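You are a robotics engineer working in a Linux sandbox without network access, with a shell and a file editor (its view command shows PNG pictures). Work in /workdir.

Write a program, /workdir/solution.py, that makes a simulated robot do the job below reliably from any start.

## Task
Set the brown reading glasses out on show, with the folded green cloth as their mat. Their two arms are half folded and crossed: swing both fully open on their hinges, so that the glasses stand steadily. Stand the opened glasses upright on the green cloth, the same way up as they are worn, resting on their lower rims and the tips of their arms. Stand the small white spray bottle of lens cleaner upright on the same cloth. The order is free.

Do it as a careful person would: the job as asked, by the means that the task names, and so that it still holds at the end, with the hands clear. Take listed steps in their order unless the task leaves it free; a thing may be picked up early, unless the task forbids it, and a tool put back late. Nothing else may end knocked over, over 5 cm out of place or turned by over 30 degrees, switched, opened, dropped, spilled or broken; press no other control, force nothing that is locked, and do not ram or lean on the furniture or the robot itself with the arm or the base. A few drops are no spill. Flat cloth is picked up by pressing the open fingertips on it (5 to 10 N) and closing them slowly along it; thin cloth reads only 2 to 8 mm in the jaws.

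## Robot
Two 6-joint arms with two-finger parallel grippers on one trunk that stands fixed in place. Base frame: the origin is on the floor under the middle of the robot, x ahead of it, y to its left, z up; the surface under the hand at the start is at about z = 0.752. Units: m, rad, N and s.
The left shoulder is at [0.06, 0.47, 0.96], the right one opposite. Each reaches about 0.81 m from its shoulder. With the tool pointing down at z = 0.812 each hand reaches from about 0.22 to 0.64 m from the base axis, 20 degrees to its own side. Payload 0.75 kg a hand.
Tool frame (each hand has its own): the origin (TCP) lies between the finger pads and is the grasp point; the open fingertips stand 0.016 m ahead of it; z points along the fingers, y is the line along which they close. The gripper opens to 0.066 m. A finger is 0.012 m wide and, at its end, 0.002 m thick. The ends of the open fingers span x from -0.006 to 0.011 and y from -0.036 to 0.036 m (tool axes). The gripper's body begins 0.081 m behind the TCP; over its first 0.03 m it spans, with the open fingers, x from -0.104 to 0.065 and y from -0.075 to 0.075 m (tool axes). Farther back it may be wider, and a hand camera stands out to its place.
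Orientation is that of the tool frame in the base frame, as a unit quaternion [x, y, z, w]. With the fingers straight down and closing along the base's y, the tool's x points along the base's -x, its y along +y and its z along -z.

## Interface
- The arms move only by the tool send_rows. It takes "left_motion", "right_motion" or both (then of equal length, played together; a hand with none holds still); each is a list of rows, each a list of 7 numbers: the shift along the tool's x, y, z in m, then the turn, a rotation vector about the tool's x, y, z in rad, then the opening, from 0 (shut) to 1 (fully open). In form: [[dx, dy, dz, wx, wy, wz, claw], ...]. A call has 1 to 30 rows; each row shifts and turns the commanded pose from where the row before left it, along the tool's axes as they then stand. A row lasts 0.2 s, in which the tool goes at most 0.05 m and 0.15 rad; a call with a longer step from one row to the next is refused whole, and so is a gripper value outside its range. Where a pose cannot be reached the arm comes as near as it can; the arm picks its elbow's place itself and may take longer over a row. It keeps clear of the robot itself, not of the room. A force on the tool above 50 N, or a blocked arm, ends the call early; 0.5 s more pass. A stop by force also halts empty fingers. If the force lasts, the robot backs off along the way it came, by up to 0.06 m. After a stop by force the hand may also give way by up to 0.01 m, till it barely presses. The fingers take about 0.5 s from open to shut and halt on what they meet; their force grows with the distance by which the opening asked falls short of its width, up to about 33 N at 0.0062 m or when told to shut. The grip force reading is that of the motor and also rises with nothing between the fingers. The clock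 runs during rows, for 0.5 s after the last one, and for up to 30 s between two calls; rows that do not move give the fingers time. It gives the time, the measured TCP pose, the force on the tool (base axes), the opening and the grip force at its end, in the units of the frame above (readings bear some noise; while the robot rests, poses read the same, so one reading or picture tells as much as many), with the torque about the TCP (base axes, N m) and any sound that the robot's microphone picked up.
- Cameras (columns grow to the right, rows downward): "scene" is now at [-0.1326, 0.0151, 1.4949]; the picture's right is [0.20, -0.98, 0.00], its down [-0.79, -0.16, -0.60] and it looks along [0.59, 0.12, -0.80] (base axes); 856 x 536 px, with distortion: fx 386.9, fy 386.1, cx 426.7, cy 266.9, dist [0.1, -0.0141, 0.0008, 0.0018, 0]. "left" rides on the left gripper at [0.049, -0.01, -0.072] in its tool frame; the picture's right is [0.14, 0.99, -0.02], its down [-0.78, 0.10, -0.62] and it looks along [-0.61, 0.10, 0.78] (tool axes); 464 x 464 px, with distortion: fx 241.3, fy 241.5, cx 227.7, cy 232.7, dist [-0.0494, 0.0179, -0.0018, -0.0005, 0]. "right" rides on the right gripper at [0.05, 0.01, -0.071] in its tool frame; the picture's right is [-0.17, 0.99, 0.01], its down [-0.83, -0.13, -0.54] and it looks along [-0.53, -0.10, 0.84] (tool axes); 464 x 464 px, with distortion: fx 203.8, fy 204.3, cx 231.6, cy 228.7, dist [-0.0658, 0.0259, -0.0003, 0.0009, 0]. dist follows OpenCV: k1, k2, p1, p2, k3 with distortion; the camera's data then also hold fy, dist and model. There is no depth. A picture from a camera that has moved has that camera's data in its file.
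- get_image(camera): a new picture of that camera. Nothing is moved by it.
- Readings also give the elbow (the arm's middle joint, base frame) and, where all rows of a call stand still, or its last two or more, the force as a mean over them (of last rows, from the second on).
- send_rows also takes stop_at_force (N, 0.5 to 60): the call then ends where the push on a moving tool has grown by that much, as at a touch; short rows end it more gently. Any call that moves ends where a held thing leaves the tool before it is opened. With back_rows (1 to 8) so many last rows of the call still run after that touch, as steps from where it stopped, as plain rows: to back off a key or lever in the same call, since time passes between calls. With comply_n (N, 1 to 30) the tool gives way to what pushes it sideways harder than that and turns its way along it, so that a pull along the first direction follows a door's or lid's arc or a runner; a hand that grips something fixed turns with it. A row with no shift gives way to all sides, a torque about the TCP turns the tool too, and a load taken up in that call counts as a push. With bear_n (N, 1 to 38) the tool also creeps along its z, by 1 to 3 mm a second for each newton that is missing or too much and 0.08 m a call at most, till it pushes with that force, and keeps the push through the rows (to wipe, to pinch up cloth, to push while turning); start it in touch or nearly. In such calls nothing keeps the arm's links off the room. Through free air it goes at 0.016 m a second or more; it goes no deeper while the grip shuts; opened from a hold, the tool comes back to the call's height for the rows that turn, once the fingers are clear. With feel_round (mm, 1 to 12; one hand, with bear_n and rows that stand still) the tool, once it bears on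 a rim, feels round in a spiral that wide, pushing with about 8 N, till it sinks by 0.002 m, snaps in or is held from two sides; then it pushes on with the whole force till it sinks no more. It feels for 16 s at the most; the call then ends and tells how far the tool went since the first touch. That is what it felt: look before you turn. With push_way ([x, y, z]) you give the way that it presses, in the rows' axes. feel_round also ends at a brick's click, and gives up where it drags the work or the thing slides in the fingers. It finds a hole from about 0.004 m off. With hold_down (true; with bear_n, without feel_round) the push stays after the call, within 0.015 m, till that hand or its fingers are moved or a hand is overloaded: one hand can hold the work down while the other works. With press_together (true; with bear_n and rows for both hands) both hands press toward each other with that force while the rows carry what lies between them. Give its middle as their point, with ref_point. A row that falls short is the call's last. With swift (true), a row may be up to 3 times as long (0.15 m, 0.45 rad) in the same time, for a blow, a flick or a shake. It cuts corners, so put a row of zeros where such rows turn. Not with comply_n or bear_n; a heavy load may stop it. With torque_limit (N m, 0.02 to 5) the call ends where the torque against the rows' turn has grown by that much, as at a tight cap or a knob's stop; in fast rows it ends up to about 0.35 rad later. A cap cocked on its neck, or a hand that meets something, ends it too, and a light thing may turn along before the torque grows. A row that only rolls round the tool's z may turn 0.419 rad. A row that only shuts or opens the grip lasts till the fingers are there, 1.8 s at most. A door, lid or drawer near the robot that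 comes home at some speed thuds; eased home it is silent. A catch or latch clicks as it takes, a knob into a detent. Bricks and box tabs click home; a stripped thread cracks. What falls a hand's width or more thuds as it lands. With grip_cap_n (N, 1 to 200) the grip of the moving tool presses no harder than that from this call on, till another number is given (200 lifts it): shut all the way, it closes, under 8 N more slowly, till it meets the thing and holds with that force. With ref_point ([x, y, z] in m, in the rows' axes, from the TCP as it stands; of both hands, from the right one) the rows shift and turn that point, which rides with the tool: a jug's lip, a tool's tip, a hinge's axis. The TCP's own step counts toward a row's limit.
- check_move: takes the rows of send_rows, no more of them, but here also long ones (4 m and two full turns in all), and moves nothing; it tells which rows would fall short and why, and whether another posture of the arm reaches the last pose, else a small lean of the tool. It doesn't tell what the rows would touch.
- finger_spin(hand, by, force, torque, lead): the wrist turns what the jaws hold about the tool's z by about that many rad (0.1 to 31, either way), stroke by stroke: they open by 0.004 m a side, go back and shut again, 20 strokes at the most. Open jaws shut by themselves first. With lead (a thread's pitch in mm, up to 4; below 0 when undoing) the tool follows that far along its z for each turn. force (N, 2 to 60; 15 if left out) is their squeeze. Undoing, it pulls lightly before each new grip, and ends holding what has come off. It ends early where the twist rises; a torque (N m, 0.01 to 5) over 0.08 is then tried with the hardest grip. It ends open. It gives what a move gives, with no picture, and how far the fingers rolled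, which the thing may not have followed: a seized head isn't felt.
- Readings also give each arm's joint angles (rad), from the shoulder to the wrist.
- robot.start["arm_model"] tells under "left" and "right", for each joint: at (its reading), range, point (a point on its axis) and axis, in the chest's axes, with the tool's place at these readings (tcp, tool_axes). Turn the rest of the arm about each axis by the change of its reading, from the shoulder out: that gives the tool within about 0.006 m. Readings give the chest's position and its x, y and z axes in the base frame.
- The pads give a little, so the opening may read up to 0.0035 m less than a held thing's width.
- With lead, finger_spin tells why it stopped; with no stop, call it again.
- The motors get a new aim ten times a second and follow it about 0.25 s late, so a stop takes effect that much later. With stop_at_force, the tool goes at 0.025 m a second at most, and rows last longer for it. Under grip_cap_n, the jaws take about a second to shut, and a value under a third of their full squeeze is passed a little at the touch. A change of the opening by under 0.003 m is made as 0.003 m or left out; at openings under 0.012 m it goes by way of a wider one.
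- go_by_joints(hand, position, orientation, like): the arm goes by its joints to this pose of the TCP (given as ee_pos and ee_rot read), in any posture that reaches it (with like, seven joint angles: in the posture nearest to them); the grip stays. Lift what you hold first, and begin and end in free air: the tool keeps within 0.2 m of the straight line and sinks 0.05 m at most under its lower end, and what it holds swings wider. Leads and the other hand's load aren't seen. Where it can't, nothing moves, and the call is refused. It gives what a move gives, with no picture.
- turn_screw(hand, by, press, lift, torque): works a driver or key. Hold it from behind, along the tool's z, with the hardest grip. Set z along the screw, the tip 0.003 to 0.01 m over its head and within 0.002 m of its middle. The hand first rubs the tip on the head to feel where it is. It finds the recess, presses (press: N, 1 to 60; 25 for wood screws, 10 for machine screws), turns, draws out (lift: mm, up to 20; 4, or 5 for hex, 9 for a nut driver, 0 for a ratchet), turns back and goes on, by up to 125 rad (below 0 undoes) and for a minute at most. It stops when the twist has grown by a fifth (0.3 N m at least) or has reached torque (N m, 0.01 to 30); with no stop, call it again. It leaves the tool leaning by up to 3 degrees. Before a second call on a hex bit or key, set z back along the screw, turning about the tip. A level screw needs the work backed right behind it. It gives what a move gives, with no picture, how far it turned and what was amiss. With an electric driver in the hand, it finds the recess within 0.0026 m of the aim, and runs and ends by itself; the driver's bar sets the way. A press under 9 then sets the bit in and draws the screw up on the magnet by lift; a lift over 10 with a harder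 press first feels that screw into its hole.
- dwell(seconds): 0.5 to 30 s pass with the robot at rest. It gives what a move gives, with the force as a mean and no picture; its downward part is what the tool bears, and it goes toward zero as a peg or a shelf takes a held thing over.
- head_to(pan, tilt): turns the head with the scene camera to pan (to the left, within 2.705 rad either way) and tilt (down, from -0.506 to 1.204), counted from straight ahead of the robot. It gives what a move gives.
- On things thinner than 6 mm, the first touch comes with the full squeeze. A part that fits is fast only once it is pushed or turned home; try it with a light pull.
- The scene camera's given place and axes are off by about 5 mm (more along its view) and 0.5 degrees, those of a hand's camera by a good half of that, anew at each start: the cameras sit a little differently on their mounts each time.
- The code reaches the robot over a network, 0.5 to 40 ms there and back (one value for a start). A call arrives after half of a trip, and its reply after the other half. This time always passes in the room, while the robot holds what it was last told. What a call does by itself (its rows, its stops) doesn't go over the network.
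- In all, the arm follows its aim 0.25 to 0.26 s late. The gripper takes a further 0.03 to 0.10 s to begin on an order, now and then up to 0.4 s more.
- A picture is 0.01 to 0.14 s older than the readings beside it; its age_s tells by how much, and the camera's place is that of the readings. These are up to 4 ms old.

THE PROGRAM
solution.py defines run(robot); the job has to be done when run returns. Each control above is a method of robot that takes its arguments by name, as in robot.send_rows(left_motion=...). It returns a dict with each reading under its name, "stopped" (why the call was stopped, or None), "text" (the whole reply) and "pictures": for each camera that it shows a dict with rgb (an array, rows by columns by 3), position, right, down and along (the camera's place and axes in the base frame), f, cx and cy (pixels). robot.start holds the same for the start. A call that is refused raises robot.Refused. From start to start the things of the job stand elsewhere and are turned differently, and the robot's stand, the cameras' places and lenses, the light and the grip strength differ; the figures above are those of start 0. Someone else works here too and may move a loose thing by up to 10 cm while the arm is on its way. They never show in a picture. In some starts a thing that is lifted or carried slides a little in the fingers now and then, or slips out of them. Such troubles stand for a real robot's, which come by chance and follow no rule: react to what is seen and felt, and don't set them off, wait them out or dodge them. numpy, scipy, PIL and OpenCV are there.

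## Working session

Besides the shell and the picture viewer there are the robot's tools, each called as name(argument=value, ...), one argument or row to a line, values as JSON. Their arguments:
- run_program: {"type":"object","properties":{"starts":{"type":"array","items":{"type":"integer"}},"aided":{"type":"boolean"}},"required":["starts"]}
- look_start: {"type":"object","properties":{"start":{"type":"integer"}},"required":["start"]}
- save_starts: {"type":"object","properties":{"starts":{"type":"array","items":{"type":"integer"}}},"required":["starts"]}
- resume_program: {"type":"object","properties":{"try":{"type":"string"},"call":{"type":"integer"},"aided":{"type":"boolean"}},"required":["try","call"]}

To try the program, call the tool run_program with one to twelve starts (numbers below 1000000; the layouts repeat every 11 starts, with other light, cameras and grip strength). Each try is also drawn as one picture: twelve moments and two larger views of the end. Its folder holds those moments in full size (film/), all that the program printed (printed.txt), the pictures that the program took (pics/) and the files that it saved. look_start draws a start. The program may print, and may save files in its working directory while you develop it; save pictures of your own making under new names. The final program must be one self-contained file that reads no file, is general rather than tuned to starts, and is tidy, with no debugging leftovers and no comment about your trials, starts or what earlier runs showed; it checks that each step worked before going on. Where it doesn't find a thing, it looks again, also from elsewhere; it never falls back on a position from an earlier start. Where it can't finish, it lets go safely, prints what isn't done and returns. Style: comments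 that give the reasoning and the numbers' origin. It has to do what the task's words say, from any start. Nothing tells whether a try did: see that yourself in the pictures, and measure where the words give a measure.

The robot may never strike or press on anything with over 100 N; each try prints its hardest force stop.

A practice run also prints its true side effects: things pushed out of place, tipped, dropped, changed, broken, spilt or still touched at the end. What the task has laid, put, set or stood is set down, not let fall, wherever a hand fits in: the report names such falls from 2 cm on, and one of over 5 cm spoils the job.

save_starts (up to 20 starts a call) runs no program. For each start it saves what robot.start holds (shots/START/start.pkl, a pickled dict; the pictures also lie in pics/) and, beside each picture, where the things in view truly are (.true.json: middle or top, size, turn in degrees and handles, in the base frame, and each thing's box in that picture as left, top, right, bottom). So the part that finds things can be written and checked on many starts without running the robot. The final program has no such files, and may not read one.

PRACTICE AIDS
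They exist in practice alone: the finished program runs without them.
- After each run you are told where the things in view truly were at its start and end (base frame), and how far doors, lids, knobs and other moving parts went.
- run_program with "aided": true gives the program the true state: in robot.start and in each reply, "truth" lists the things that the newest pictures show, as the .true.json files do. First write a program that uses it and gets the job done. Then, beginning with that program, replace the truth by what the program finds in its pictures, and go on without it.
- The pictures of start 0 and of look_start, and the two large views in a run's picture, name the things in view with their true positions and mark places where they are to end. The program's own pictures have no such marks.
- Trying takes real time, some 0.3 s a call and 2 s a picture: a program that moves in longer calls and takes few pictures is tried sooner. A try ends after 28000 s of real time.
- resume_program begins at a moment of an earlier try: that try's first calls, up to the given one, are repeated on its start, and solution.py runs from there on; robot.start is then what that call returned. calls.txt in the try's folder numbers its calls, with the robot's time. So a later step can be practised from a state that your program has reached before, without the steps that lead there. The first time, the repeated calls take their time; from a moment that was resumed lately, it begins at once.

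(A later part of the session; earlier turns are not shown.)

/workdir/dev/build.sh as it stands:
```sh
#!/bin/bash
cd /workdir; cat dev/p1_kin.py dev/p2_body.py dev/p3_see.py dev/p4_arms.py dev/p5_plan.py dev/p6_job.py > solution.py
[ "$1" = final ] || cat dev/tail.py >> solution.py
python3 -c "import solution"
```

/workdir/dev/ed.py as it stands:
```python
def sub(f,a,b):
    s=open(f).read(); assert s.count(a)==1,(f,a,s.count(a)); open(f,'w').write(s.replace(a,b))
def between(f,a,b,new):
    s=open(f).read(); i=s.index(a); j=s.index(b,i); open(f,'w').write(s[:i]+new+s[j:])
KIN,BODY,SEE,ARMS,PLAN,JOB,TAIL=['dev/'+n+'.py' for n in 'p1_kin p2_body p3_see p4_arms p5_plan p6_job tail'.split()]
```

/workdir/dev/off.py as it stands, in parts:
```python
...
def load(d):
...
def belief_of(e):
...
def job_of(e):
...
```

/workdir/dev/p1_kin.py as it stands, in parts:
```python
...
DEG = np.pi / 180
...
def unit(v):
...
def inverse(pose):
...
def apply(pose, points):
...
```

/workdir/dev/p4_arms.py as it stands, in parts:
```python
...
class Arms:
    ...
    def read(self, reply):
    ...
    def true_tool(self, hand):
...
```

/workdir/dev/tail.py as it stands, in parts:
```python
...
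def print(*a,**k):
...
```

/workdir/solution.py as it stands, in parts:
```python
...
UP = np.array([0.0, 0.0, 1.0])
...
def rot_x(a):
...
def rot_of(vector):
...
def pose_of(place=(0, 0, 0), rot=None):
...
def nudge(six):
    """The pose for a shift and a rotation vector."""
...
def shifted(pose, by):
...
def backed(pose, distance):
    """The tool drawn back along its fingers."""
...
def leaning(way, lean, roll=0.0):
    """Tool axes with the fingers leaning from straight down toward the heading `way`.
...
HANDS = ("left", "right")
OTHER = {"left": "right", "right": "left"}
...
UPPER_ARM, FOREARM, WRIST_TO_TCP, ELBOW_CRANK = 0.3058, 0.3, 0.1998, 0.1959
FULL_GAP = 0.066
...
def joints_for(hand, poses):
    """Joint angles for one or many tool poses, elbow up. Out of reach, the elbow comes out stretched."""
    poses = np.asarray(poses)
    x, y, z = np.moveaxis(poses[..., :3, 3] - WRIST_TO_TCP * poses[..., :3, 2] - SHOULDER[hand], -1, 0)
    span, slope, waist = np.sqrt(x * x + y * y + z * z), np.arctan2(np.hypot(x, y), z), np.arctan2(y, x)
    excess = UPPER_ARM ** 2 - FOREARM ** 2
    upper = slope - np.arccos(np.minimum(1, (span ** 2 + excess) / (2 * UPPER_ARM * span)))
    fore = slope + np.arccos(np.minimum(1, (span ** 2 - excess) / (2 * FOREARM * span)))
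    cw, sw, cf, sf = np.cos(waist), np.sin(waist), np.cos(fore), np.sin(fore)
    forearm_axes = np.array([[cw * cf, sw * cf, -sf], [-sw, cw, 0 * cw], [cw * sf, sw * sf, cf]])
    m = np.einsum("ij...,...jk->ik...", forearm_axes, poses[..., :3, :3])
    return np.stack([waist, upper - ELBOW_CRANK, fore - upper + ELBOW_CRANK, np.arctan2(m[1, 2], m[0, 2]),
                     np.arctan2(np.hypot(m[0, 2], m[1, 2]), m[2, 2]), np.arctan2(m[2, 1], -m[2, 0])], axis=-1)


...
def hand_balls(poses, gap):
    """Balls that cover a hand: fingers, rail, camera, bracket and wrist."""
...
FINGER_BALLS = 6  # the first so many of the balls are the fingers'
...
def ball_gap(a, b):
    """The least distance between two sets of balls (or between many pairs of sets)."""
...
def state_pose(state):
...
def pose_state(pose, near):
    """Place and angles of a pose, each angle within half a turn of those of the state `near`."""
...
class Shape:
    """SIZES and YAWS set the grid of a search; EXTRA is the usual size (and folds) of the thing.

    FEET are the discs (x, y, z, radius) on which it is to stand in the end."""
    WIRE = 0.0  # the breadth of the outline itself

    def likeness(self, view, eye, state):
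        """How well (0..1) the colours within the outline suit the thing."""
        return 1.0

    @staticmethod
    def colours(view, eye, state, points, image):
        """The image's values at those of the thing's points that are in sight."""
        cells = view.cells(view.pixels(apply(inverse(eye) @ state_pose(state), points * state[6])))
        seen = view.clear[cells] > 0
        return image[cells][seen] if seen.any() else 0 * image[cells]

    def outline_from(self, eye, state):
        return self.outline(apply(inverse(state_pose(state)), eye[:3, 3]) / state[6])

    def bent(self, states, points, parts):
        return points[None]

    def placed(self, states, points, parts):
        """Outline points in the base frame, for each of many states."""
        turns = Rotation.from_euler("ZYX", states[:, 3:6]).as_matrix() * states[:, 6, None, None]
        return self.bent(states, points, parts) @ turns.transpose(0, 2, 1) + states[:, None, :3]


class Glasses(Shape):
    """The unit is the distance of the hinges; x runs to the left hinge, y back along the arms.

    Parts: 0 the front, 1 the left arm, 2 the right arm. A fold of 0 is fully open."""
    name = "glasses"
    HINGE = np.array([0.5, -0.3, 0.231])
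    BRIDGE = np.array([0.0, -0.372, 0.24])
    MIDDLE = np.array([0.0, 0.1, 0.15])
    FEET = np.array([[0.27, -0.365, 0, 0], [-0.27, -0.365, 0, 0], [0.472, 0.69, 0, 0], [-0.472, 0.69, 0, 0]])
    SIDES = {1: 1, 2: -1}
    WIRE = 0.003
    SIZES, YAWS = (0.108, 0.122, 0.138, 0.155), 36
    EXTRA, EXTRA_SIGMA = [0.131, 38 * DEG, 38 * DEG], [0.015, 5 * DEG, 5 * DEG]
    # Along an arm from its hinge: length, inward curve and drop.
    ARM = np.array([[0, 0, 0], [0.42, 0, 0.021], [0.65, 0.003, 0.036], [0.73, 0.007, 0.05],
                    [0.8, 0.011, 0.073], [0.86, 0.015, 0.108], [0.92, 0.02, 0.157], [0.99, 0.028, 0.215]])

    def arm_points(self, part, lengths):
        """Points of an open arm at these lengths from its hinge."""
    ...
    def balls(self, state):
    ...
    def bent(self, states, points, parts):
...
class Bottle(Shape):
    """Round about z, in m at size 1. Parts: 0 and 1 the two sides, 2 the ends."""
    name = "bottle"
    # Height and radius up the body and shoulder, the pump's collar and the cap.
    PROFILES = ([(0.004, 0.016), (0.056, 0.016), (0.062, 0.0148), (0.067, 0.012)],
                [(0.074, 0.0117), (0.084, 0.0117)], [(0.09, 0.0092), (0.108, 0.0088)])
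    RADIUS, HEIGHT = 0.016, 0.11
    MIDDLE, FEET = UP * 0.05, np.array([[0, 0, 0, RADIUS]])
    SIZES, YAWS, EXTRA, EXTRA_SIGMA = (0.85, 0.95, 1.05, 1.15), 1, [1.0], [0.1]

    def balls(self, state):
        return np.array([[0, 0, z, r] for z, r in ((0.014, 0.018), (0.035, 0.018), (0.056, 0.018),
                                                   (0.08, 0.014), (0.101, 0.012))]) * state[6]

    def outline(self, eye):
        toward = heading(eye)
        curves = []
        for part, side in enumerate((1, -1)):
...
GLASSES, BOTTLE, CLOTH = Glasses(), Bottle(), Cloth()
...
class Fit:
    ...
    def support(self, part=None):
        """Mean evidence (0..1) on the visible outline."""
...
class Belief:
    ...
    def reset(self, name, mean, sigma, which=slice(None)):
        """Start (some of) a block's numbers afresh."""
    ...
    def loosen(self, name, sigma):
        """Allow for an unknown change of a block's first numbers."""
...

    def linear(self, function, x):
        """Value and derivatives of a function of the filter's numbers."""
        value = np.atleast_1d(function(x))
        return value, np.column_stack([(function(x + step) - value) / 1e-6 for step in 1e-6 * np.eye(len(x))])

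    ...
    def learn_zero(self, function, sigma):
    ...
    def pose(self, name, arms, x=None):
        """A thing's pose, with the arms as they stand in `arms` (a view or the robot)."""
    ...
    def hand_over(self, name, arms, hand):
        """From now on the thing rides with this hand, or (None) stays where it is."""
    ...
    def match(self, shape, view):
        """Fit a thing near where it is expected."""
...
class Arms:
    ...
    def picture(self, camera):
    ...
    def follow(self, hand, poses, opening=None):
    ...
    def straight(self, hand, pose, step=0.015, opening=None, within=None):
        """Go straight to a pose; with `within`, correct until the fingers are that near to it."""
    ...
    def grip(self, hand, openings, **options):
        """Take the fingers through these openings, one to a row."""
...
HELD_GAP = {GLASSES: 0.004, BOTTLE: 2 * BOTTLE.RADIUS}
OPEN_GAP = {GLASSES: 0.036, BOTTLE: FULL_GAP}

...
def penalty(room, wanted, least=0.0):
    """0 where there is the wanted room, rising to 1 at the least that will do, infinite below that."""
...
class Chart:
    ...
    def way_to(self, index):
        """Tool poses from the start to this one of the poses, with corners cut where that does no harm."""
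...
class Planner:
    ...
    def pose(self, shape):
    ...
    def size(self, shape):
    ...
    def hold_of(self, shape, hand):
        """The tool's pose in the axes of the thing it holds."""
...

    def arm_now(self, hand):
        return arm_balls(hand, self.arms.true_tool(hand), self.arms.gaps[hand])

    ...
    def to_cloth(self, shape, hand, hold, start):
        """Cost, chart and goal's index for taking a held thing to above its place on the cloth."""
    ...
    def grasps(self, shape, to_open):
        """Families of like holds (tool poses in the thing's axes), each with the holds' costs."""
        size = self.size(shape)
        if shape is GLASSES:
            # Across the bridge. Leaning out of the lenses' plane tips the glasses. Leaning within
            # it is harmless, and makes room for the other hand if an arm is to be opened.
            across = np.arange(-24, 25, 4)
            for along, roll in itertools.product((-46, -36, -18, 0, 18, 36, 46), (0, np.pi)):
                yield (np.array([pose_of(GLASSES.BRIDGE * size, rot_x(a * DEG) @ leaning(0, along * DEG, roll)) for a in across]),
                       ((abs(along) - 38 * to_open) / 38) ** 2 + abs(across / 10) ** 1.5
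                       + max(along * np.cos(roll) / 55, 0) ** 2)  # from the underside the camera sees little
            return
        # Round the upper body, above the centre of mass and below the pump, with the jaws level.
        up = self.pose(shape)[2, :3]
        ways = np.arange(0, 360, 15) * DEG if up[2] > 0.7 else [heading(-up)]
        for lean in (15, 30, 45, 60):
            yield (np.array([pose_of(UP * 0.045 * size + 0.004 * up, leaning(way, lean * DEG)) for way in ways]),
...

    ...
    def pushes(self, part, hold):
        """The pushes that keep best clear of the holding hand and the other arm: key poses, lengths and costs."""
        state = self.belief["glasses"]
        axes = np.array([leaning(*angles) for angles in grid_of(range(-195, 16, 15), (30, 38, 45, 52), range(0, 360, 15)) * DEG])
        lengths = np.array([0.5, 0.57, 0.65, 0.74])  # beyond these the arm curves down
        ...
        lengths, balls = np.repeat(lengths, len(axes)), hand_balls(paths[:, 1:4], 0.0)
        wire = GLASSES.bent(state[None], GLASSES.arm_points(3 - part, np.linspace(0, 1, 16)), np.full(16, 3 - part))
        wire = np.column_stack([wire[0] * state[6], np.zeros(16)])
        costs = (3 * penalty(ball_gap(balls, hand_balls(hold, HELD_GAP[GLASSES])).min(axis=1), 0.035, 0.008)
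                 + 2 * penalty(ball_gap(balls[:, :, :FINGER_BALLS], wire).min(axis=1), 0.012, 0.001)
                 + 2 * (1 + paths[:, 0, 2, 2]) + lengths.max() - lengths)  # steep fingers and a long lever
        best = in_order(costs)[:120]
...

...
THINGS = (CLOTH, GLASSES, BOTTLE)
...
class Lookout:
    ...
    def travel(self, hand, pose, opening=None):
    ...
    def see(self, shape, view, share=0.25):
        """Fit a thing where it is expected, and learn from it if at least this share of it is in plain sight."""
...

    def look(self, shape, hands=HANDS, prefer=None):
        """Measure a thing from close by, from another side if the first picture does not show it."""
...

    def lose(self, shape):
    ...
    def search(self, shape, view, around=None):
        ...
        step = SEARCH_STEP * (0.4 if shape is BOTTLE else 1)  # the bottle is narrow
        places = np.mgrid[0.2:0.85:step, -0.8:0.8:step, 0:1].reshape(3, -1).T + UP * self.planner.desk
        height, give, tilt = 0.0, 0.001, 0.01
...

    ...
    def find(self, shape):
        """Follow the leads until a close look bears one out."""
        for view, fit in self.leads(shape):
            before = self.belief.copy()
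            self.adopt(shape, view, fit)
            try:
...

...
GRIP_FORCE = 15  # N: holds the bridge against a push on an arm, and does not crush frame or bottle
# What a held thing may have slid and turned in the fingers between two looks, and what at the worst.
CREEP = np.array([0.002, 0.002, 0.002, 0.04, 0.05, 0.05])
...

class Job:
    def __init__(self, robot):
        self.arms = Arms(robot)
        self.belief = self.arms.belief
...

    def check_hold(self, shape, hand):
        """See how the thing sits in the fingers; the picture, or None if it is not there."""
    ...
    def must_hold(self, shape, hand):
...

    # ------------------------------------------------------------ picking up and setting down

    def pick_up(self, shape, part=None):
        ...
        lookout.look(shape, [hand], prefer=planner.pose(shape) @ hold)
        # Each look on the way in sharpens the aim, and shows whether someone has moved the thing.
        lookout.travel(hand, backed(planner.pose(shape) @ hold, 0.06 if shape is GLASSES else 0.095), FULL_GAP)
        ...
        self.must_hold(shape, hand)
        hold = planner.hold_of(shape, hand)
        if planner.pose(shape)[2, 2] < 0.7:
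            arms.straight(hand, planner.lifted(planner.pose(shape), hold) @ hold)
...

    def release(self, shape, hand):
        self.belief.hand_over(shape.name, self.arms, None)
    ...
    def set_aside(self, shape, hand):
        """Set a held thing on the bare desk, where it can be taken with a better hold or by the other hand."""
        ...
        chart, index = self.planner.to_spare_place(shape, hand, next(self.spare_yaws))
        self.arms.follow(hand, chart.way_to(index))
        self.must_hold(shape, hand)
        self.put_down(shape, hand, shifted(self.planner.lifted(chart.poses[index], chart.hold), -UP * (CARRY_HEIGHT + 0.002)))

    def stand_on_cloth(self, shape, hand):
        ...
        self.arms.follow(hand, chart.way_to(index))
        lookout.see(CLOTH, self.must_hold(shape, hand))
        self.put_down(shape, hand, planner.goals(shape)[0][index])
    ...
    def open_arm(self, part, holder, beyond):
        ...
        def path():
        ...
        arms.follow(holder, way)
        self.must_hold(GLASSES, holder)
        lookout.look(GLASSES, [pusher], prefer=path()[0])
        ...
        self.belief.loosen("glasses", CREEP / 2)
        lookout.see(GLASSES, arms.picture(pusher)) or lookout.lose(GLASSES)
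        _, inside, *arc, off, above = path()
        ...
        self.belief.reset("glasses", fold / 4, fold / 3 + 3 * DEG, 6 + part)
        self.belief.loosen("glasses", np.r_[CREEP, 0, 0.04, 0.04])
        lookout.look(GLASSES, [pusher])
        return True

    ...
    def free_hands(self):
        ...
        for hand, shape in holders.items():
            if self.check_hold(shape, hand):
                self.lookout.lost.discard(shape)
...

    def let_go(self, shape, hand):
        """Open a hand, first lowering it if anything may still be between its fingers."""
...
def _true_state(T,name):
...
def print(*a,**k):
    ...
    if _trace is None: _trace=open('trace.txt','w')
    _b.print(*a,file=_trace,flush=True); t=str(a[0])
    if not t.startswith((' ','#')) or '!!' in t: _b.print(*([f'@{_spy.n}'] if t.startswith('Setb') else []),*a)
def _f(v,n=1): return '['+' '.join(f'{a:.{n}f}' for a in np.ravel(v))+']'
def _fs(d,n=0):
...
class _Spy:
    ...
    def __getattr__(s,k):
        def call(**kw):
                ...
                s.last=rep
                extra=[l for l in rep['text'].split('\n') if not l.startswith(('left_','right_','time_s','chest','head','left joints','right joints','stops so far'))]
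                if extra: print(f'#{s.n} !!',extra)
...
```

```bash
cd /workdir && cat > dev/t10.py <<'E'
exec(open('dev/off.py').read())
for d in sys.argv[1:]:
    print(d)
    for e in pickle.load(open(d+'/log.pkl','rb')):
        T=e['truth']; B=belief_of(e); b=T.get('spray bottle'); c=T.get('spray cap')
        if b and c and 'bottle' in B and e['cam']!='scene':
            J=job_of(e); h=B.holder['bottle'][0] if 'bottle' in B.holder else e['cam']; tool=J.arms.true_tool(h); u=unit(np.array(c['centre'])-b['centre'])
            p=apply(inverse(tool),b['centre'])
            if np.linalg.norm(p)<.03:
                ut=tool[:3,:3].T@u
                print(e['n'],'held' if 'bottle' in B.holder else 'free',p*1e3,'about y',round(np.arctan2(ut[0],-ut[2])/DEG),'about x',round(ut[1]/DEG),'tilt',b['tilt'],'gap',e['read'][h+'_finger_gap'],e['read'][h+'_grasp_force'])
E
python3 dev/t10.py runs/008_start9 runs/009_start[0134] runs/010*
```

```text
runs/008_start9
131 free [4.1 0.2 9.9] about y -30 about x 0 tilt 0 gap 0.066 0.0
134 held [3.6 0.4 8.5] about y -31 about x 0 tilt 1 gap 0.0306 15.8
136 held [ 5.2  1.2 10.3] about y -30 about x 1 tilt 1 gap 0.0306 15.3
runs/009_start0
80 free [4.2 0.6 7.2] about y -45 about x 0 tilt 0 gap 0.0655 0.0
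83 held [4.1 2.5 5.2] about y -45 about x 1 tilt 0 gap 0.0296 15.8
85 held [5.3 0.6 4.8] about y -45 about x 0 tilt 2 gap 0.0296 15.8
runs/009_start1
95 free [ 1.1 -2.7  2.1] about y -60 about x -1 tilt 0 gap 0.0659 0.1
98 held [ 1.7 -1.5  0.9] about y -60 about x 0 tilt 2 gap 0.0312 12.2
101 held [ 4.3 -1.4  3. ] about y -60 about x -1 tilt 2 gap 0.0312 12.6
102 held [ 4.3 -0.4  3. ] about y -61 about x -1 tilt 2 gap 0.0312 12.6
119 free [0.7 1.7 1.6] about y -31 about x 0 tilt 1 gap 0.0659 0.1
122 held [0.1 0.2 1.6] about y -30 about x -3 tilt 3 gap 0.0315 15.4
125 held [4.8 0.6 6.4] about y -28 about x 0 tilt 3 gap 0.0314 14.8
162 free [1.5 1.6 4.4] about y -30 about x 0 tilt 0 gap 0.0659 0.0
165 held [-1.5  1.   0.2] about y -30 about x -2 tilt 0 gap 0.0315 12.6
168 held [ 0.3  0.4 -1.4] about y -31 about x -1 tilt 29 gap 0.0315 12.4
runs/009_start3
95 free [ 4.6 -5.   6.6] about y -30 about x 0 tilt 0 gap 0.066 0.2
98 held [ 4.8 -6.2  3.4] about y -30 about x 0 tilt 1 gap 0.0304 12.8
100 held [ 4.9 -5.6  6.3] about y -30 about x 0 tilt 9 gap 0.0304 12.9
runs/009_start4
86 free [9.1 1.8 8.3] about y -46 about x 0 tilt 0 gap 0.0659 0.2
89 held [10.5  2.9  8.3] about y -47 about x -1 tilt 1 gap 0.032 12.8
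91 held [9.8 5.2 7.9] about y -46 about x -1 tilt 3 gap 0.0317 13.5
runs/010_start4
28 free [3.1 1.3 8.2] about y -45 about x 0 tilt 0 gap 0.0659 0.0
31 held [4.2 3.  6.2] about y -45 about x 0 tilt 1 gap 0.032 13.3
33 held [3.  5.6 5.8] about y -45 about x -1 tilt 2 gap 0.032 13.4
40 held [19.2  1.8 -4. ] about y -21 about x -10 tilt 26 gap 0.0659 0.1
43 held [20.4  7.1 -4.2] about y -21 about x -5 tilt 25 gap 0.0259 12.3
runs/010_start9
28 free [2.9 2.6 6.4] about y -30 about x 0 tilt 0 gap 0.066 0.0
31 held [5.7 0.1 4.6] about y -31 about x 0 tilt 1 gap 0.0304 15.0
33 held [4.7 0.7 6.3] about y -30 about x 1 tilt 6 gap 0.0301 15.0
37 held [  8.1 -12.3   6.5] about y -26 about x -15 tilt 20 gap 0.066 0.1
40 held [11.6  1.   4.9] about y -21 about x 1 tilt 14 gap 0.0281 12.8
45 held [15.  -1.1  5.4] about y -18 about x 0 tilt 7 gap 0.066 0.0
48 held [15.3  0.   5.1] about y -18 about x 2 tilt 6 gap 0.0265 16.0
53 held [18.3 -1.3  4.4] about y -13 about x -3 tilt 5 gap 0.066 0.2
56 held [19.2  0.4  4.5] about y -11 about x 1 tilt 4 gap 0.0239 12.3
61 held [20.7  0.6  3.8] about y -8 about x 1 tilt 3 gap 0.0658 0.0
64 held [21.1 -0.1  4.2] about y -9 about x 0 tilt 2 gap 0.0221 16.0
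70 held [25.2 -1.6  6.4] about y -6 about x -1 tilt 4 gap 0.066 0.0
73 held [28.2  0.5  6. ] about y -1 about x -1 tilt 7 gap 0.0039 16.2
```

```bash
cd /workdir && cat > /tmp/e.py <<'E'
exec(open('dev/ed.py').read())
sub(KIN,"np.arccos(np.minimum(1, (span ** 2 + excess) / (2 * UPPER_ARM * span)))","np.arccos(np.clip((span ** 2 + excess) / (2 * UPPER_ARM * span), -1, 1))")
sub(KIN,"np.arccos(np.minimum(1, (span ** 2 - excess) / (2 * FOREARM * span)))","np.arccos(np.clip((span ** 2 - excess) / (2 * FOREARM * span), -1, 1))")
sub(SEE,'''    FEET are the discs (x, y, z, radius) on which it is to stand in the end."""''','''    FEET are the discs (x, y, z, radius) on which it is to stand in the end, and PINCHED
    are points that come to lie midway between the pads when it is gripped."""''')
sub(SEE,"    MIDDLE = np.array([0.0, 0.1, 0.15])\n","    MIDDLE = np.array([0.0, 0.1, 0.15])\n    PINCHED = BRIDGE + [[0.1, 0, 0], [-0.1, 0, 0], [0, 0, -0.12]]\n")
sub(SEE,"    MIDDLE, FEET = UP * 0.05, np.array([[0, 0, 0, RADIUS]])\n","    MIDDLE, FEET = UP * 0.05, np.array([[0, 0, 0, RADIUS]])\n    PINCHED = np.outer([0, 0.09], UP)\n")
sub(SEE,'''    def linear(self, function, x):''','''    def slip(self, name, sigma):
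        """Allow for a held thing having slid along the tool's axes and turned about them."""
        index, undo, state = self.at[name][:6], self.holder[name][1], self[name]
        _, slopes = self.linear(lambda six: pose_state(inverse(undo) @ nudge(six) @ undo @ state_pose(state), state),
                                np.zeros(6))
        self.cov[np.ix_(index, index)] += slopes @ np.diag(np.square(sigma)) @ slopes.T

    def linear(self, function, x):''')
sub(PLAN,"OPEN_GAP = {GLASSES: 0.036,","OPEN_GAP = {GLASSES: 0.026,")
between(PLAN,"            across = np.arange(-24, 25, 4)","            return\n",'''            across, arms = np.arange(-16, 21, 4), np.vstack([self.arm_wire(part) for part in GLASSES.SIDES])
            for along, roll in itertools.product((-46, -36, -18, 0, 18, 36, 46), (0, np.pi)):
                holds = np.array([pose_of(GLASSES.BRIDGE * size, rot_x(a * DEG) @ leaning(0, along * DEG, roll))
                                  for a in across])
                room = ball_gap(hand_balls(holds, OPEN_GAP[shape]), arms)
                yield holds, (((abs(along) - 38 * to_open) / 38) ** 2 + abs(across / 10) ** 1.5
                              + np.minimum(penalty(room, 0.018, 0.012), 10)
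                              + max(along * np.cos(roll) / 55, 0) ** 2)  # on the underside the camera nears the hinge
''')
sub(PLAN,'''    def arm_now(self, hand):''','''    def arm_wire(self, part):
        """Points (as balls) along an arm of the glasses as it is folded now, in the glasses' axes."""
        state, lengths = self.belief["glasses"], np.linspace(0, 1, 20)
        wire = GLASSES.bent(state[None], GLASSES.arm_points(part, lengths), np.full(len(lengths), part))[0]
        return np.column_stack([wire * state[6], 0 * lengths])

    def arm_now(self, hand):''')
between(PLAN,"        wire = GLASSES.bent(state[None], GLASSES.arm_points(3 - part","        costs = (3 * pen","")
sub(PLAN,"ball_gap(balls[:, :, :FINGER_BALLS], wire)","ball_gap(balls[:, :, :FINGER_BALLS], self.arm_wire(3 - part))")
sub(PLAN,'''key poses, lengths and costs."""
        state = self.belief["glasses"]
''','''key poses, lengths and costs."""
''')
# job
sub(JOB,'''    def look(self, shape, hands=HANDS, prefer=None):''','''    def glimpse(self, shape, hand):
        """Whether a hand's camera shows a thing between its own fingers. From so near, nothing can be measured."""
        return self.belief.match(shape, self.arms.picture(hand)).support() > 0.27

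    def look(self, shape, hands=HANDS, prefer=None):''')
sub(JOB,'''        """Follow the leads until a close look bears one out."""
''','''        """Follow the leads until a close look bears one out."""
        if shape is GLASSES and shape.name in self.belief:  # what moved them may have moved their arms too
            self.belief.reset(shape.name, self.belief[shape.name][7:], 12 * DEG, slice(7, 9))
''')
sub(JOB,"np.mgrid[0.2:0.85:step, -0.8:0.8:step, 0:1]","np.mgrid[0.2:0.85:step, -0.6:0.7:step, 0:1]")
between(JOB,"# What a held thing may have slid","\n\nclass Job",'''# Along and about the tool's axes: what a held thing usually yields between two looks, and what if it slides.
CREEP = np.array([0.0015, 0.001, 0.0015, 0.025, 0.05, 0.025])
SLIDE = np.array([0.006, 0.002, 0.006, 0.1, 0.25, 0.1])
''')
between(JOB,"    def check_hold(","    # ------------------------------------------------------------ picking",'''    def measure_hold(self, shape, hand, prefer=None):
        """See with the free hand's camera how a thing sits in the other hand; gives the picture."""
        self.belief.slip(shape.name, SLIDE / 2)
        return self.lookout.look(shape, [OTHER[hand]], prefer)

    def check_hold(self, shape, hand):
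        """The bottle shows in the jaws' opening; the bridge is too thin for that and has to be seen."""
        if not (self.lookout.glimpse(shape, hand) if shape is GLASSES
                else abs(self.arms.gaps[hand] - HELD_GAP[shape] * self.planner.size(shape)) < 0.005):
            self.measure_hold(shape, hand)

''')
between(JOB,"        # Each look on the way in","        hold = planner.hold_of(shape, hand)\n        if planner",'''        # Each look on the way in shows whether someone has moved the thing. In doubt, back out and look again.
        standoff = 0.07 if shape is GLASSES else 0.095
        lookout.travel(hand, backed(planner.pose(shape) @ hold, standoff), FULL_GAP)
        for again in (False, True):
            if not lookout.see(shape, arms.picture(hand)):
                lookout.lose(shape)
            arms.straight(hand, backed(planner.pose(shape) @ hold, 0.045), opening=OPEN_GAP[shape])
            arms.straight(hand, planner.pose(shape) @ hold, 0.012, within=0.0015)
            if again or lookout.glimpse(shape, hand):
                break
            arms.straight(hand, backed(arms.true_tool(hand), standoff))
            arms.grip(hand, [FULL_GAP])
        self.clamp(shape, hand)
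        arms.straight(hand, shifted(arms.true_tool(hand), UP * 0.025), 0.01)
        self.check_hold(shape, hand)
''')
sub(JOB,'''    def release(self, shape, hand):''','''    def clamp(self, shape, hand):
        """Shut the fingers gently on a thing; the pads centre it and square it up."""
        arms, belief = self.arms, self.belief
        arms.grip(hand, [*np.linspace(OPEN_GAP[shape], HELD_GAP[shape] + 0.006, 4), 0, 0, 0, 0], grip_cap_n=GRIP_FORCE)
        belief.hand_over(shape.name, arms, hand)
        belief.slip(shape.name, [0.0015, 0.004, 0.0015, 0.15, 0.04, 0.15])
        points, to_tool = shape.PINCHED * self.planner.size(shape), inverse(arms.tools[hand])
        belief.learn_zero(lambda x: apply(to_tool @ state_pose(x[belief.at[shape.name]]), points)[:, 1],
                          [0.0007] * len(points))

    def release(self, shape, hand):''')
sub(JOB,'''        self.arms.follow(hand, chart.way_to(index))
        self.must_hold(shape, hand)
''','''        self.arms.follow(hand, chart.way_to(index))
        self.measure_hold(shape, hand)
''')
sub(JOB,"lookout.see(CLOTH, self.must_hold(shape, hand))","lookout.see(CLOTH, self.measure_hold(shape, hand), 0.4) or lookout.look(CLOTH, [OTHER[hand]])")
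between(JOB,"        self.must_hold(GLASSES, holder)","        lookout.see(GLASSES, arms.picture(pusher))",'''        self.measure_hold(GLASSES, holder, prefer=path()[0])
        lookout.travel(pusher, path()[0], 0.0)
        self.belief.slip("glasses", CREEP / 2)
''')
sub(JOB,'''        self.belief.loosen("glasses", np.r_[CREEP, 0, 0.04, 0.04])
        lookout.look(GLASSES, [pusher])
''','''        self.belief.loosen("glasses", [0] * 7 + [0.04, 0.04])
        self.measure_hold(GLASSES, holder)
''')
between(JOB,"            if self.check_hold(shape, hand):","    def let_go",'''            try:
                self.belief.slip(shape.name, SLIDE)
                self.measure_hold(shape, hand)
                self.lookout.lost.discard(shape)
                self.set_aside(shape, hand)
            except Setback:
                self.lookout.lost.add(shape)
                if shape.name in self.belief.holder:
                    self.let_go(shape, hand)

''')
sub(TAIL,"'stops so far'))]","'stops so far'))]  ")
sub(TAIL,"t=str(a[0])\n","t=str(a[0])\n    if '!!' in t: a=(t,str(a[1])[:260])\n")
E
python3 /tmp/e.py && dev/build.sh && cat >> solution.py <<'E'

def run(robot):
    global _spy,_job
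    _spy=_Spy(robot); J=_job=Job(_spy); A=J.arms; P=J.planner; L=J.lookout; B=J.belief
    out=open('exp.txt','w')
    try:
        for s in THINGS: L.find(s)
        hand=J.pick_up(BOTTLE)
        c,chart,i=P.to_cloth(BOTTLE,hand,P.hold_of(BOTTLE,hand),P.pose(BOTTLE)); A.follow(hand,chart.way_to(i)); R=chart.poses[i][:3,:3]
        L.see(CLOTH,J.measure_hold(BOTTLE,hand),.4)
        pts=[(x*(1-2*(k%2)),y) for k,y in enumerate((20,30,40,10,0,-10,-20,-30)) for x in (-24,-12,0,12,24)]
        hold=P.hold_of(BOTTLE,hand)
        def truth():
            A.picture(OTHER[hand]); T=_spy.truth; b=T['spray bottle']; u=-np.array(T['spray button']['axis']) if 'spray button' in T else unit(np.array(T['spray cap']['centre'])-b['centre'])
            return T,b,unit(u)
        T,b,u=truth(); off=apply(P.pose(BOTTLE),UP*max(b['size'])/2)-b['centre']
        for x,y in pts:
            goal=pose_of(apply(P.pose(CLOTH),np.array([x,y,12.5])/1e3*P.size(CLOTH)),R)
            A.straight(hand, shifted(goal, UP * 0.012) @ hold, 0.008, within=0.0015)
            A.straight(hand, goal @ hold, 0.004)
            A.grip(hand,[.034,.038,.045]+[.05]*9)
            T,b,u=truth(); ct=_true_state(T,'cloth')
            if np.cos(ct[3]-B['cloth'][3])<0: ct[3]+=np.pi
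            f=np.array(b['centre'])-u*max(b['size'])/2
            C=inverse(state_pose(ct)); foot=apply(C,f)/ct[6]
            print(x,y,'foot',_f(foot*1e3,0),'tilt',b['tilt'],_f((C[:3,:3]@u)[:2]/DEG,0),file=out,flush=True)
            if b['tilt']>25: break
            A.straight(hand,pose_of(f+off,rot_of(np.cross(UP,u))@R)@hold,.004)
            A.grip(hand,[.045,.038,0,0,0,0]); A.straight(hand,shifted(A.true_tool(hand),UP*.02),.01)
    except Exception: print(_tb.format_exc()[-500:])
    for e in _spy.log: e['pic']['rgb']=cv2.imencode('.png',e['pic']['rgb'])[1]
    _pk.dump(_spy.log,open('log.pkl','wb'))
E
```

```text
(no output)
```

run_program(
  starts=[9,4,0],
  aided=true,
)

```text
start 9: the program ran to its end; ended at 70 s after 36 calls; force stops 0; side effects: spray tipped; picture: runs/011_start9/film.png
truly, at the start (base frame, m): reading glasses left temple middle [0.471, -0.064, 0.762], turned to 33.8 degrees (shut 84.0, open 0.0); reading glasses right temple middle [0.498, -0.052, 0.762], turned to 41.3 degrees (shut 88.0, open 0.0); reading glasses middle [0.475, 0.01, 0.762], turned -169.0 degrees; folded cleaning cloth middle [0.285, 0.186, 0.748]; spray bottle middle [0.487, 0.153, 0.782], turned -88.0 degrees; spray cap middle [0.487, 0.153, 0.838], turned -88.0 degrees; spray pump middle [0.487, 0.153, 0.79], turned -88.0 degrees; grey sunglasses middle [0.617, 0.253, 0.757], turned -95.0 degrees; blue glasses case middle [0.61, 0.254, 0.75], turned -94.0 degrees; blue glasses case lid middle [0.663, 0.251, 0.788], turned to 100.0 degrees (shut 0.0, open 100.0); cleaner lid middle [0.543, -0.379, 0.832], turned to -0.0 degrees (shut 0.0, open 98.0); lens brush middle [0.593, -0.203, 0.747], turned -72.0 degrees; cleaner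 start button middle [0.486, -0.444, 0.823], slid to -0.0 (shut 0.0, open 0.002); ultrasonic cleaner middle [0.532, -0.38, 0.781], turned -86.0 degrees
truly, at the end (base frame, m): reading glasses left temple middle [0.471, -0.064, 0.762], turned to 33.8 degrees (shut 84.0, open 0.0); reading glasses right temple middle [0.498, -0.052, 0.762], turned to 41.3 degrees (shut 88.0, open 0.0); reading glasses middle [0.475, 0.01, 0.762], turned -169.0 degrees; folded cleaning cloth middle [0.285, 0.186, 0.748]; spray bottle middle [0.426, 0.253, 0.756], turned 16.0 degrees; spray pump middle [0.424, 0.261, 0.756], turned 16.0 degrees; spray cap middle [0.411, 0.308, 0.756], turned 16.0 degrees; spray button middle [0.411, 0.311, 0.756], slid to -0.0 (shut 0.0, open 0.004); blue glasses case middle [0.61, 0.254, 0.75], turned -94.0 degrees; grey sunglasses middle [0.617, 0.253, 0.757], turned -95.0 degrees; blue glasses case lid middle [0.663, 0.251, 0.788], turned to 100.0 degrees (shut 0.0, open 100.0); lens brush middle [0.593, -0.203, 0.747], turned -72.0 degrees; black glasses case middle [0.679, 0.437, 0.756], turned -79.0 degrees; black sunglasses middle [0.687, 0.436, 0.761], turned -81.0 degrees
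truly, parts that move: reading glasses left temple turns from 84 (shut) to 0 (open) degrees: 33.8 at the start, 33.8 to 33.8 on the way, 33.8 at the end; reading glasses right temple turns from 88 (shut) to 0 (open) degrees: 41.3 at the start, 41.3 to 41.3 on the way, 41.3 at the end; blue glasses case lid turns from 0 (shut) to 100 (open) degrees: 100 at the start, 100 to 100 on the way, 100 at the end; cleaner lid turns from 0 (shut) to 98 (open) degrees: -0 at the start, -0 to -0 on the way, -0 at the end; cleaner start button slides from 0 (shut) to 2 (open) mm: -0 at the start, -0 to -0 on the way, -0 at the end; thumb stick turns from 0 (shut) to 20 (open) degrees: 0 at the start, 0 to 0 on the way, 0 at the end; spray button slides from 0 (shut) to 4 (open) mm: -0 at the start, -0 to -0 on the way, -0 at the end; grey sunglasses right temple turns from 88 (shut) to 0 (open) degrees: 88.5 at the start, 88.5 to 88.5 on the way, 88.5 at the end

start 4: the program ran to its end; ended at 68 s after 31 calls; force stops 0; side effects: spray is still touched; picture: runs/011_start4/film.png
truly, at the start (base frame, m): reading glasses left temple middle [0.576, -0.081, 0.811], turned to 34.7 degrees (shut 84.0, open 0.0); reading glasses right temple middle [0.603, -0.07, 0.811], turned to 40.7 degrees (shut 88.0, open 0.0); reading glasses middle [0.577, -0.009, 0.812], turned -166.0 degrees; folded cleaning cloth middle [0.348, 0.046, 0.798]; spray bottle middle [0.627, 0.13, 0.834], turned -114.0 degrees; spray cap middle [0.627, 0.13, 0.894], turned -114.0 degrees; spray pump middle [0.627, 0.13, 0.842], turned -114.0 degrees
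truly, at the end (base frame, m): reading glasses left temple middle [0.576, -0.081, 0.811], turned to 34.7 degrees (shut 84.0, open 0.0); reading glasses right temple middle [0.603, -0.07, 0.811], turned to 40.7 degrees (shut 88.0, open 0.0); reading glasses middle [0.577, -0.009, 0.812], turned -166.0 degrees; folded cleaning cloth middle [0.348, 0.046, 0.798]; spray bottle middle [0.35, 0.047, 0.873], turned -112.0 degrees; spray pump middle [0.349, 0.047, 0.881], turned -112.0 degrees; spray cap middle [0.348, 0.047, 0.933], turned -112.0 degrees; spray button middle [0.348, 0.047, 0.936], slid to -0.0 (shut 0.0, open 0.004); lens brush middle [0.663, -0.201, 0.796], turned 31.0 degrees
truly, parts that move: reading glasses left temple turns from 84 (shut) to 0 (open) degrees: 34.7 at the start, 34.7 to 34.7 on the way, 34.7 at the end; reading glasses right temple turns from 88 (shut) to 0 (open) degrees: 40.7 at the start, 40.7 to 40.7 on the way, 40.7 at the end; cleaner start button slides from 0 (shut) to 2 (open) mm: -0 at the start, -0 to -0 on the way, -0 at the end; cleaner lid turns from 0 (shut) to 98 (open) degrees: -0 at the start, -0 to -0 on the way, -0 at the end; thumb stick turns from 0 (shut) to 20 (open) degrees: 0 at the start, 0 to 0 on the way, 0 at the end; grey sunglasses left temple turns from 84 (shut) to 0 (open) degrees: 83.5 at the start, 83.5 to 83.5 on the way, 83.5 at the end; blue glasses case lid turns from 0 (shut) to 100 (open) degrees: 100 at the start, 100 to 100 on the way, 100 at the end; lower controller button slides from 0 (shut) to 2 (open) mm: -0 at the start, -0 to -0 on the way, -0 at the end
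in run
    L.see(CLOTH,J.measure_hold(BOTTLE,hand),.4)
                ~~~~~~~~~~~~~~^^^^^^^^^^^^^
  File "solution.py", line 1459, in measure_hold
    return self.lookout.look(shape, [OTHER[hand]], prefer)
           ~~~~~~~~~~~~~~~~~^^^^^^^^^^^^^^^^^^^^^^^^^^^^^^
  File "solution.py", line 1307, in look
    self.lose(shape)
    ~~~~~~~~~^^^^^^^
  File "solution.py", line 1311, in lose
    raise Setback(f"the {shape.name}: not where expected")
<run_path>.Setback: the bottle: not where expected

start 0: the program ran to its end; ended at 63 s after 30 calls; force stops 0; side effects: spray is still touched; picture: runs/011_start0/film.png
truly, at the start (base frame, m): reading glasses left temple middle [0.476, -0.09, 0.773], turned to 34.4 degrees (shut 84.0, open 0.0); reading glasses right temple middle [0.496, -0.111, 0.774], turned to 40.0 degrees (shut 88.0, open 0.0); reading glasses middle [0.54, -0.067, 0.774], turned 124.0 degrees; folded cleaning cloth middle [0.316, 0.161, 0.762]; spray bottle middle [0.553, 0.088, 0.795], turned -130.0 degrees; spray cap middle [0.553, 0.088, 0.852], turned -130.0 degrees; spray pump middle [0.553, 0.088, 0.803], turned -130.0 degrees; cleaner lid middle [0.487, -0.447, 0.846], turned to -0.0 degrees (shut 0.0, open 98.0); lens brush middle [0.556, -0.31, 0.76], turned -38.0 degrees; cleaner start button middle [0.421, -0.502, 0.836], slid to -0.0 (shut 0.0, open 0.002); ultrasonic cleaner middle [0.477, -0.446, 0.795], turned -95.0 degrees; thumb stick middle [0.669, -0.18, 0.806], turned to 0.0 degrees (shut 0.0, open 20.0)
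truly, at the end (base frame, m): reading glasses left temple middle [0.476, -0.09, 0.773], turned to 34.4 degrees (shut 84.0, open 0.0); reading glasses right temple middle [0.496, -0.111, 0.774], turned to 40.0 degrees (shut 88.0, open 0.0); reading glasses middle [0.54, -0.067, 0.774], turned 124.0 degrees; folded cleaning cloth middle [0.316, 0.161, 0.762]; spray bottle middle [0.314, 0.162, 0.833], turned -120.0 degrees; spray pump middle [0.313, 0.162, 0.841], turned -120.0 degrees; spray cap middle [0.312, 0.161, 0.889], turned -120.0 degrees; spray button middle [0.312, 0.161, 0.892], slid to -0.0 (shut 0.0, open 0.004); blue glasses case middle [0.659, 0.167, 0.764], turned -103.0 degrees; grey sunglasses middle [0.665, 0.164, 0.77], turned -104.0 degrees; grey sunglasses left temple middle [0.677, 0.164, 0.76], turned to 83.5 degrees (shut 84.0, open 0.0); blue glasses case lid middle [0.71, 0.155, 0.802], turned to 100.0 degrees (shut 0.0, open 100.0); thumb stick middle [0.669, -0.18, 0.806], turned to 0.0 degrees (shut 0.0, open 20.0)
truly, parts that move: reading glasses left temple turns from 84 (shut) to 0 (open) degrees: 34.4 at the start, 34.4 to 34.4 on the way, 34.4 at the end; reading glasses right temple turns from 88 (shut) to 0 (open) degrees: 40 at the start, 40 to 40 on the way, 40 at the end; cleaner lid turns from 0 (shut) to 98 (open) degrees: -0 at the start, -0 to -0 on the way, -0 at the end; cleaner start button slides from 0 (shut) to 2 (open) mm: -0 at the start, -0 to -0 on the way, -0 at the end; thumb stick turns from 0 (shut) to 20 (open) degrees: 0 at the start, 0 to 0 on the way, 0 at the end; monitor power button slides from 0 (shut) to 2 (open) mm: -0 at the start, -0 to -0 on the way, -0 at the end; speaker power button slides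 from 0 (shut) to 1 (open) mm: -0 at the start, -0 to -0 on the way, -0 at the end; blue glasses case lid turns from 0 (shut) to 100 (open) degrees: 100 at the start, 100 to 100 on the way, 100 at the end
in run
    L.see(CLOTH,J.measure_hold(BOTTLE,hand),.4)
                ~~~~~~~~~~~~~~^^^^^^^^^^^^^
  File "solution.py", line 1459, in measure_hold
    return self.lookout.look(shape, [OTHER[hand]], prefer)
           ~~~~~~~~~~~~~~~~~^^^^^^^^^^^^^^^^^^^^^^^^^^^^^^
  File "solution.py", line 1307, in look
    self.lose(shape)
    ~~~~~~~~~^^^^^^^
  File "solution.py", line 1311, in lose
    raise Setback(f"the {shape.name}: not where expected")
<run_path>.Setback: the bottle: not where expected
```

```bash
cd /workdir && cat runs/011_start9/exp.txt; for s in 9 4 0; do grep -A14 'grasp ' runs/011_start$s/trace.txt | grep -E '#|ok'| cut -c1-150; done; python3 - <<'E'
import subprocess,cv2,numpy as np
ims=[]
for s,ns in ((9,'28 29 33 34 35 36'),(4,'29 31'),(0,'28 30')):
    subprocess.run(f'python3 dev/show.py runs/011_start{s} {3 if s==9 else 2} {400 if s==9 else 300} {ns}',shell=True); ims.append(cv2.imread('v/a.png'))
print([i.shape for i in ims])
cv2.imwrite('v/a.png',np.vstack([ims[0][:400],np.hstack(ims[1:])]))
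E
```

```text
-24 20 foot [-147 45 18] tilt 90 [-12 -56]
   #18 l:bottle sup 0.78 seen 1.00 sur 0.8 L1.00 [0.73 0.75 0.73] gaps [66.0 66.0]
      ok [482 153 740 -167 -0 0 100] err [-4.6 0.3 0.5 0.0 -0.0 0.2 0.4]
   #20 l:bottle sup 0.77 seen 1.00 sur 1.1 L1.00 [0.74 0.74 0.74] gaps [66.0 66.0]
      ok [483 153 739 -168 -0 0 101] err [-3.9 0.2 -0.9 0.0 -0.0 0.3 0.7]
   #23 l:bottle sup 0.75 seen 0.95 sur 1.3 L0.88 [0.69 0.74 0.69] gaps [66.0 66.0]
   #28 r:bottle sup 0.69 seen 0.70 sur 4.4 L1.00 [0.75 0.64 0.56] gaps [30.6 66.0]
      ok [285 199 774 -177 -6 -24 101] err [-3.1 15.9 -2.3 0.0 -6.4 -24.8 1.0]
   #28 r:cloth sup 0.65 seen 0.81 sur 3.5 L1.00 [0.65] gaps [30.6 66.0]
      ok [286 186 739 -153 0 -0 100] err [1.3 -0.4 1.0 -0.0 0.1 -0.3 -0.2]
   #18 l:bottle sup 0.78 seen 1.00 sur 1.5 L1.00 [0.71 0.78 0.74] gaps [65.9 65.9]
      ok [624 127 789 -166 0 0 108] err [-3.1 -2.5 -0.9 0.0 0.3 0.2 2.0]
   #20 l:bottle sup 0.76 seen 1.00 sur 1.2 L1.00 [0.67 0.82 0.67] gaps [65.9 65.9]
      ok [624 128 788 -166 0 0 109] err [-2.8 -2.0 -1.9 0.0 0.3 0.2 2.6]
   #24 l:bottle sup 0.64 seen 1.00 sur 1.7 L0.81 [0.47 0.73 0.65] gaps [65.9 65.9]
   #29 r:bottle sup 0.82 seen 0.39 sur 0.8 L0.82 [0.78 0.00 0.77] gaps [32.0 65.9]
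   #31 r:bottle sup 0.82 seen 0.31 sur 0.6 L0.00 [0.77 0.00 0.75] gaps [32.0 65.9]
    return self.lookout.look(shape, [OTHER[hand]], prefer)
   #18 l:bottle sup 0.74 seen 1.00 sur 1.2 L1.00 [0.61 0.76 0.78] gaps [65.9 65.9]
      ok [552 89 755 -170 0 -0 102] err [-0.6 1.2 1.2 0.0 0.1 -0.0 1.8]
   #20 l:bottle sup 0.65 seen 1.00 sur 1.1 L0.89 [0.37 0.82 0.72] gaps [65.9 65.9]
      ok [553 89 754 -174 0 0 102] err [0.5 1.1 -0.1 0.0 0.1 0.0 2.2]
   #23 l:bottle sup 0.67 seen 1.00 sur 1.4 L0.56 [0.53 0.73 0.66] gaps [65.9 65.9]
   #28 r:bottle sup 0.81 seen 0.23 sur 0.5 L0.00 [0.68 0.00 0.78] gaps [30.0 65.9]
   #30 r:bottle sup 0.43 seen 0.78 sur 5.4 L0.17 [0.65 0.10 0.29] gaps [30.0 65.9]
    return self.lookout.look(shape, [OTHER[hand]], prefer)
[(400, 1200, 3), (300, 600, 3), (300, 600, 3)]
```

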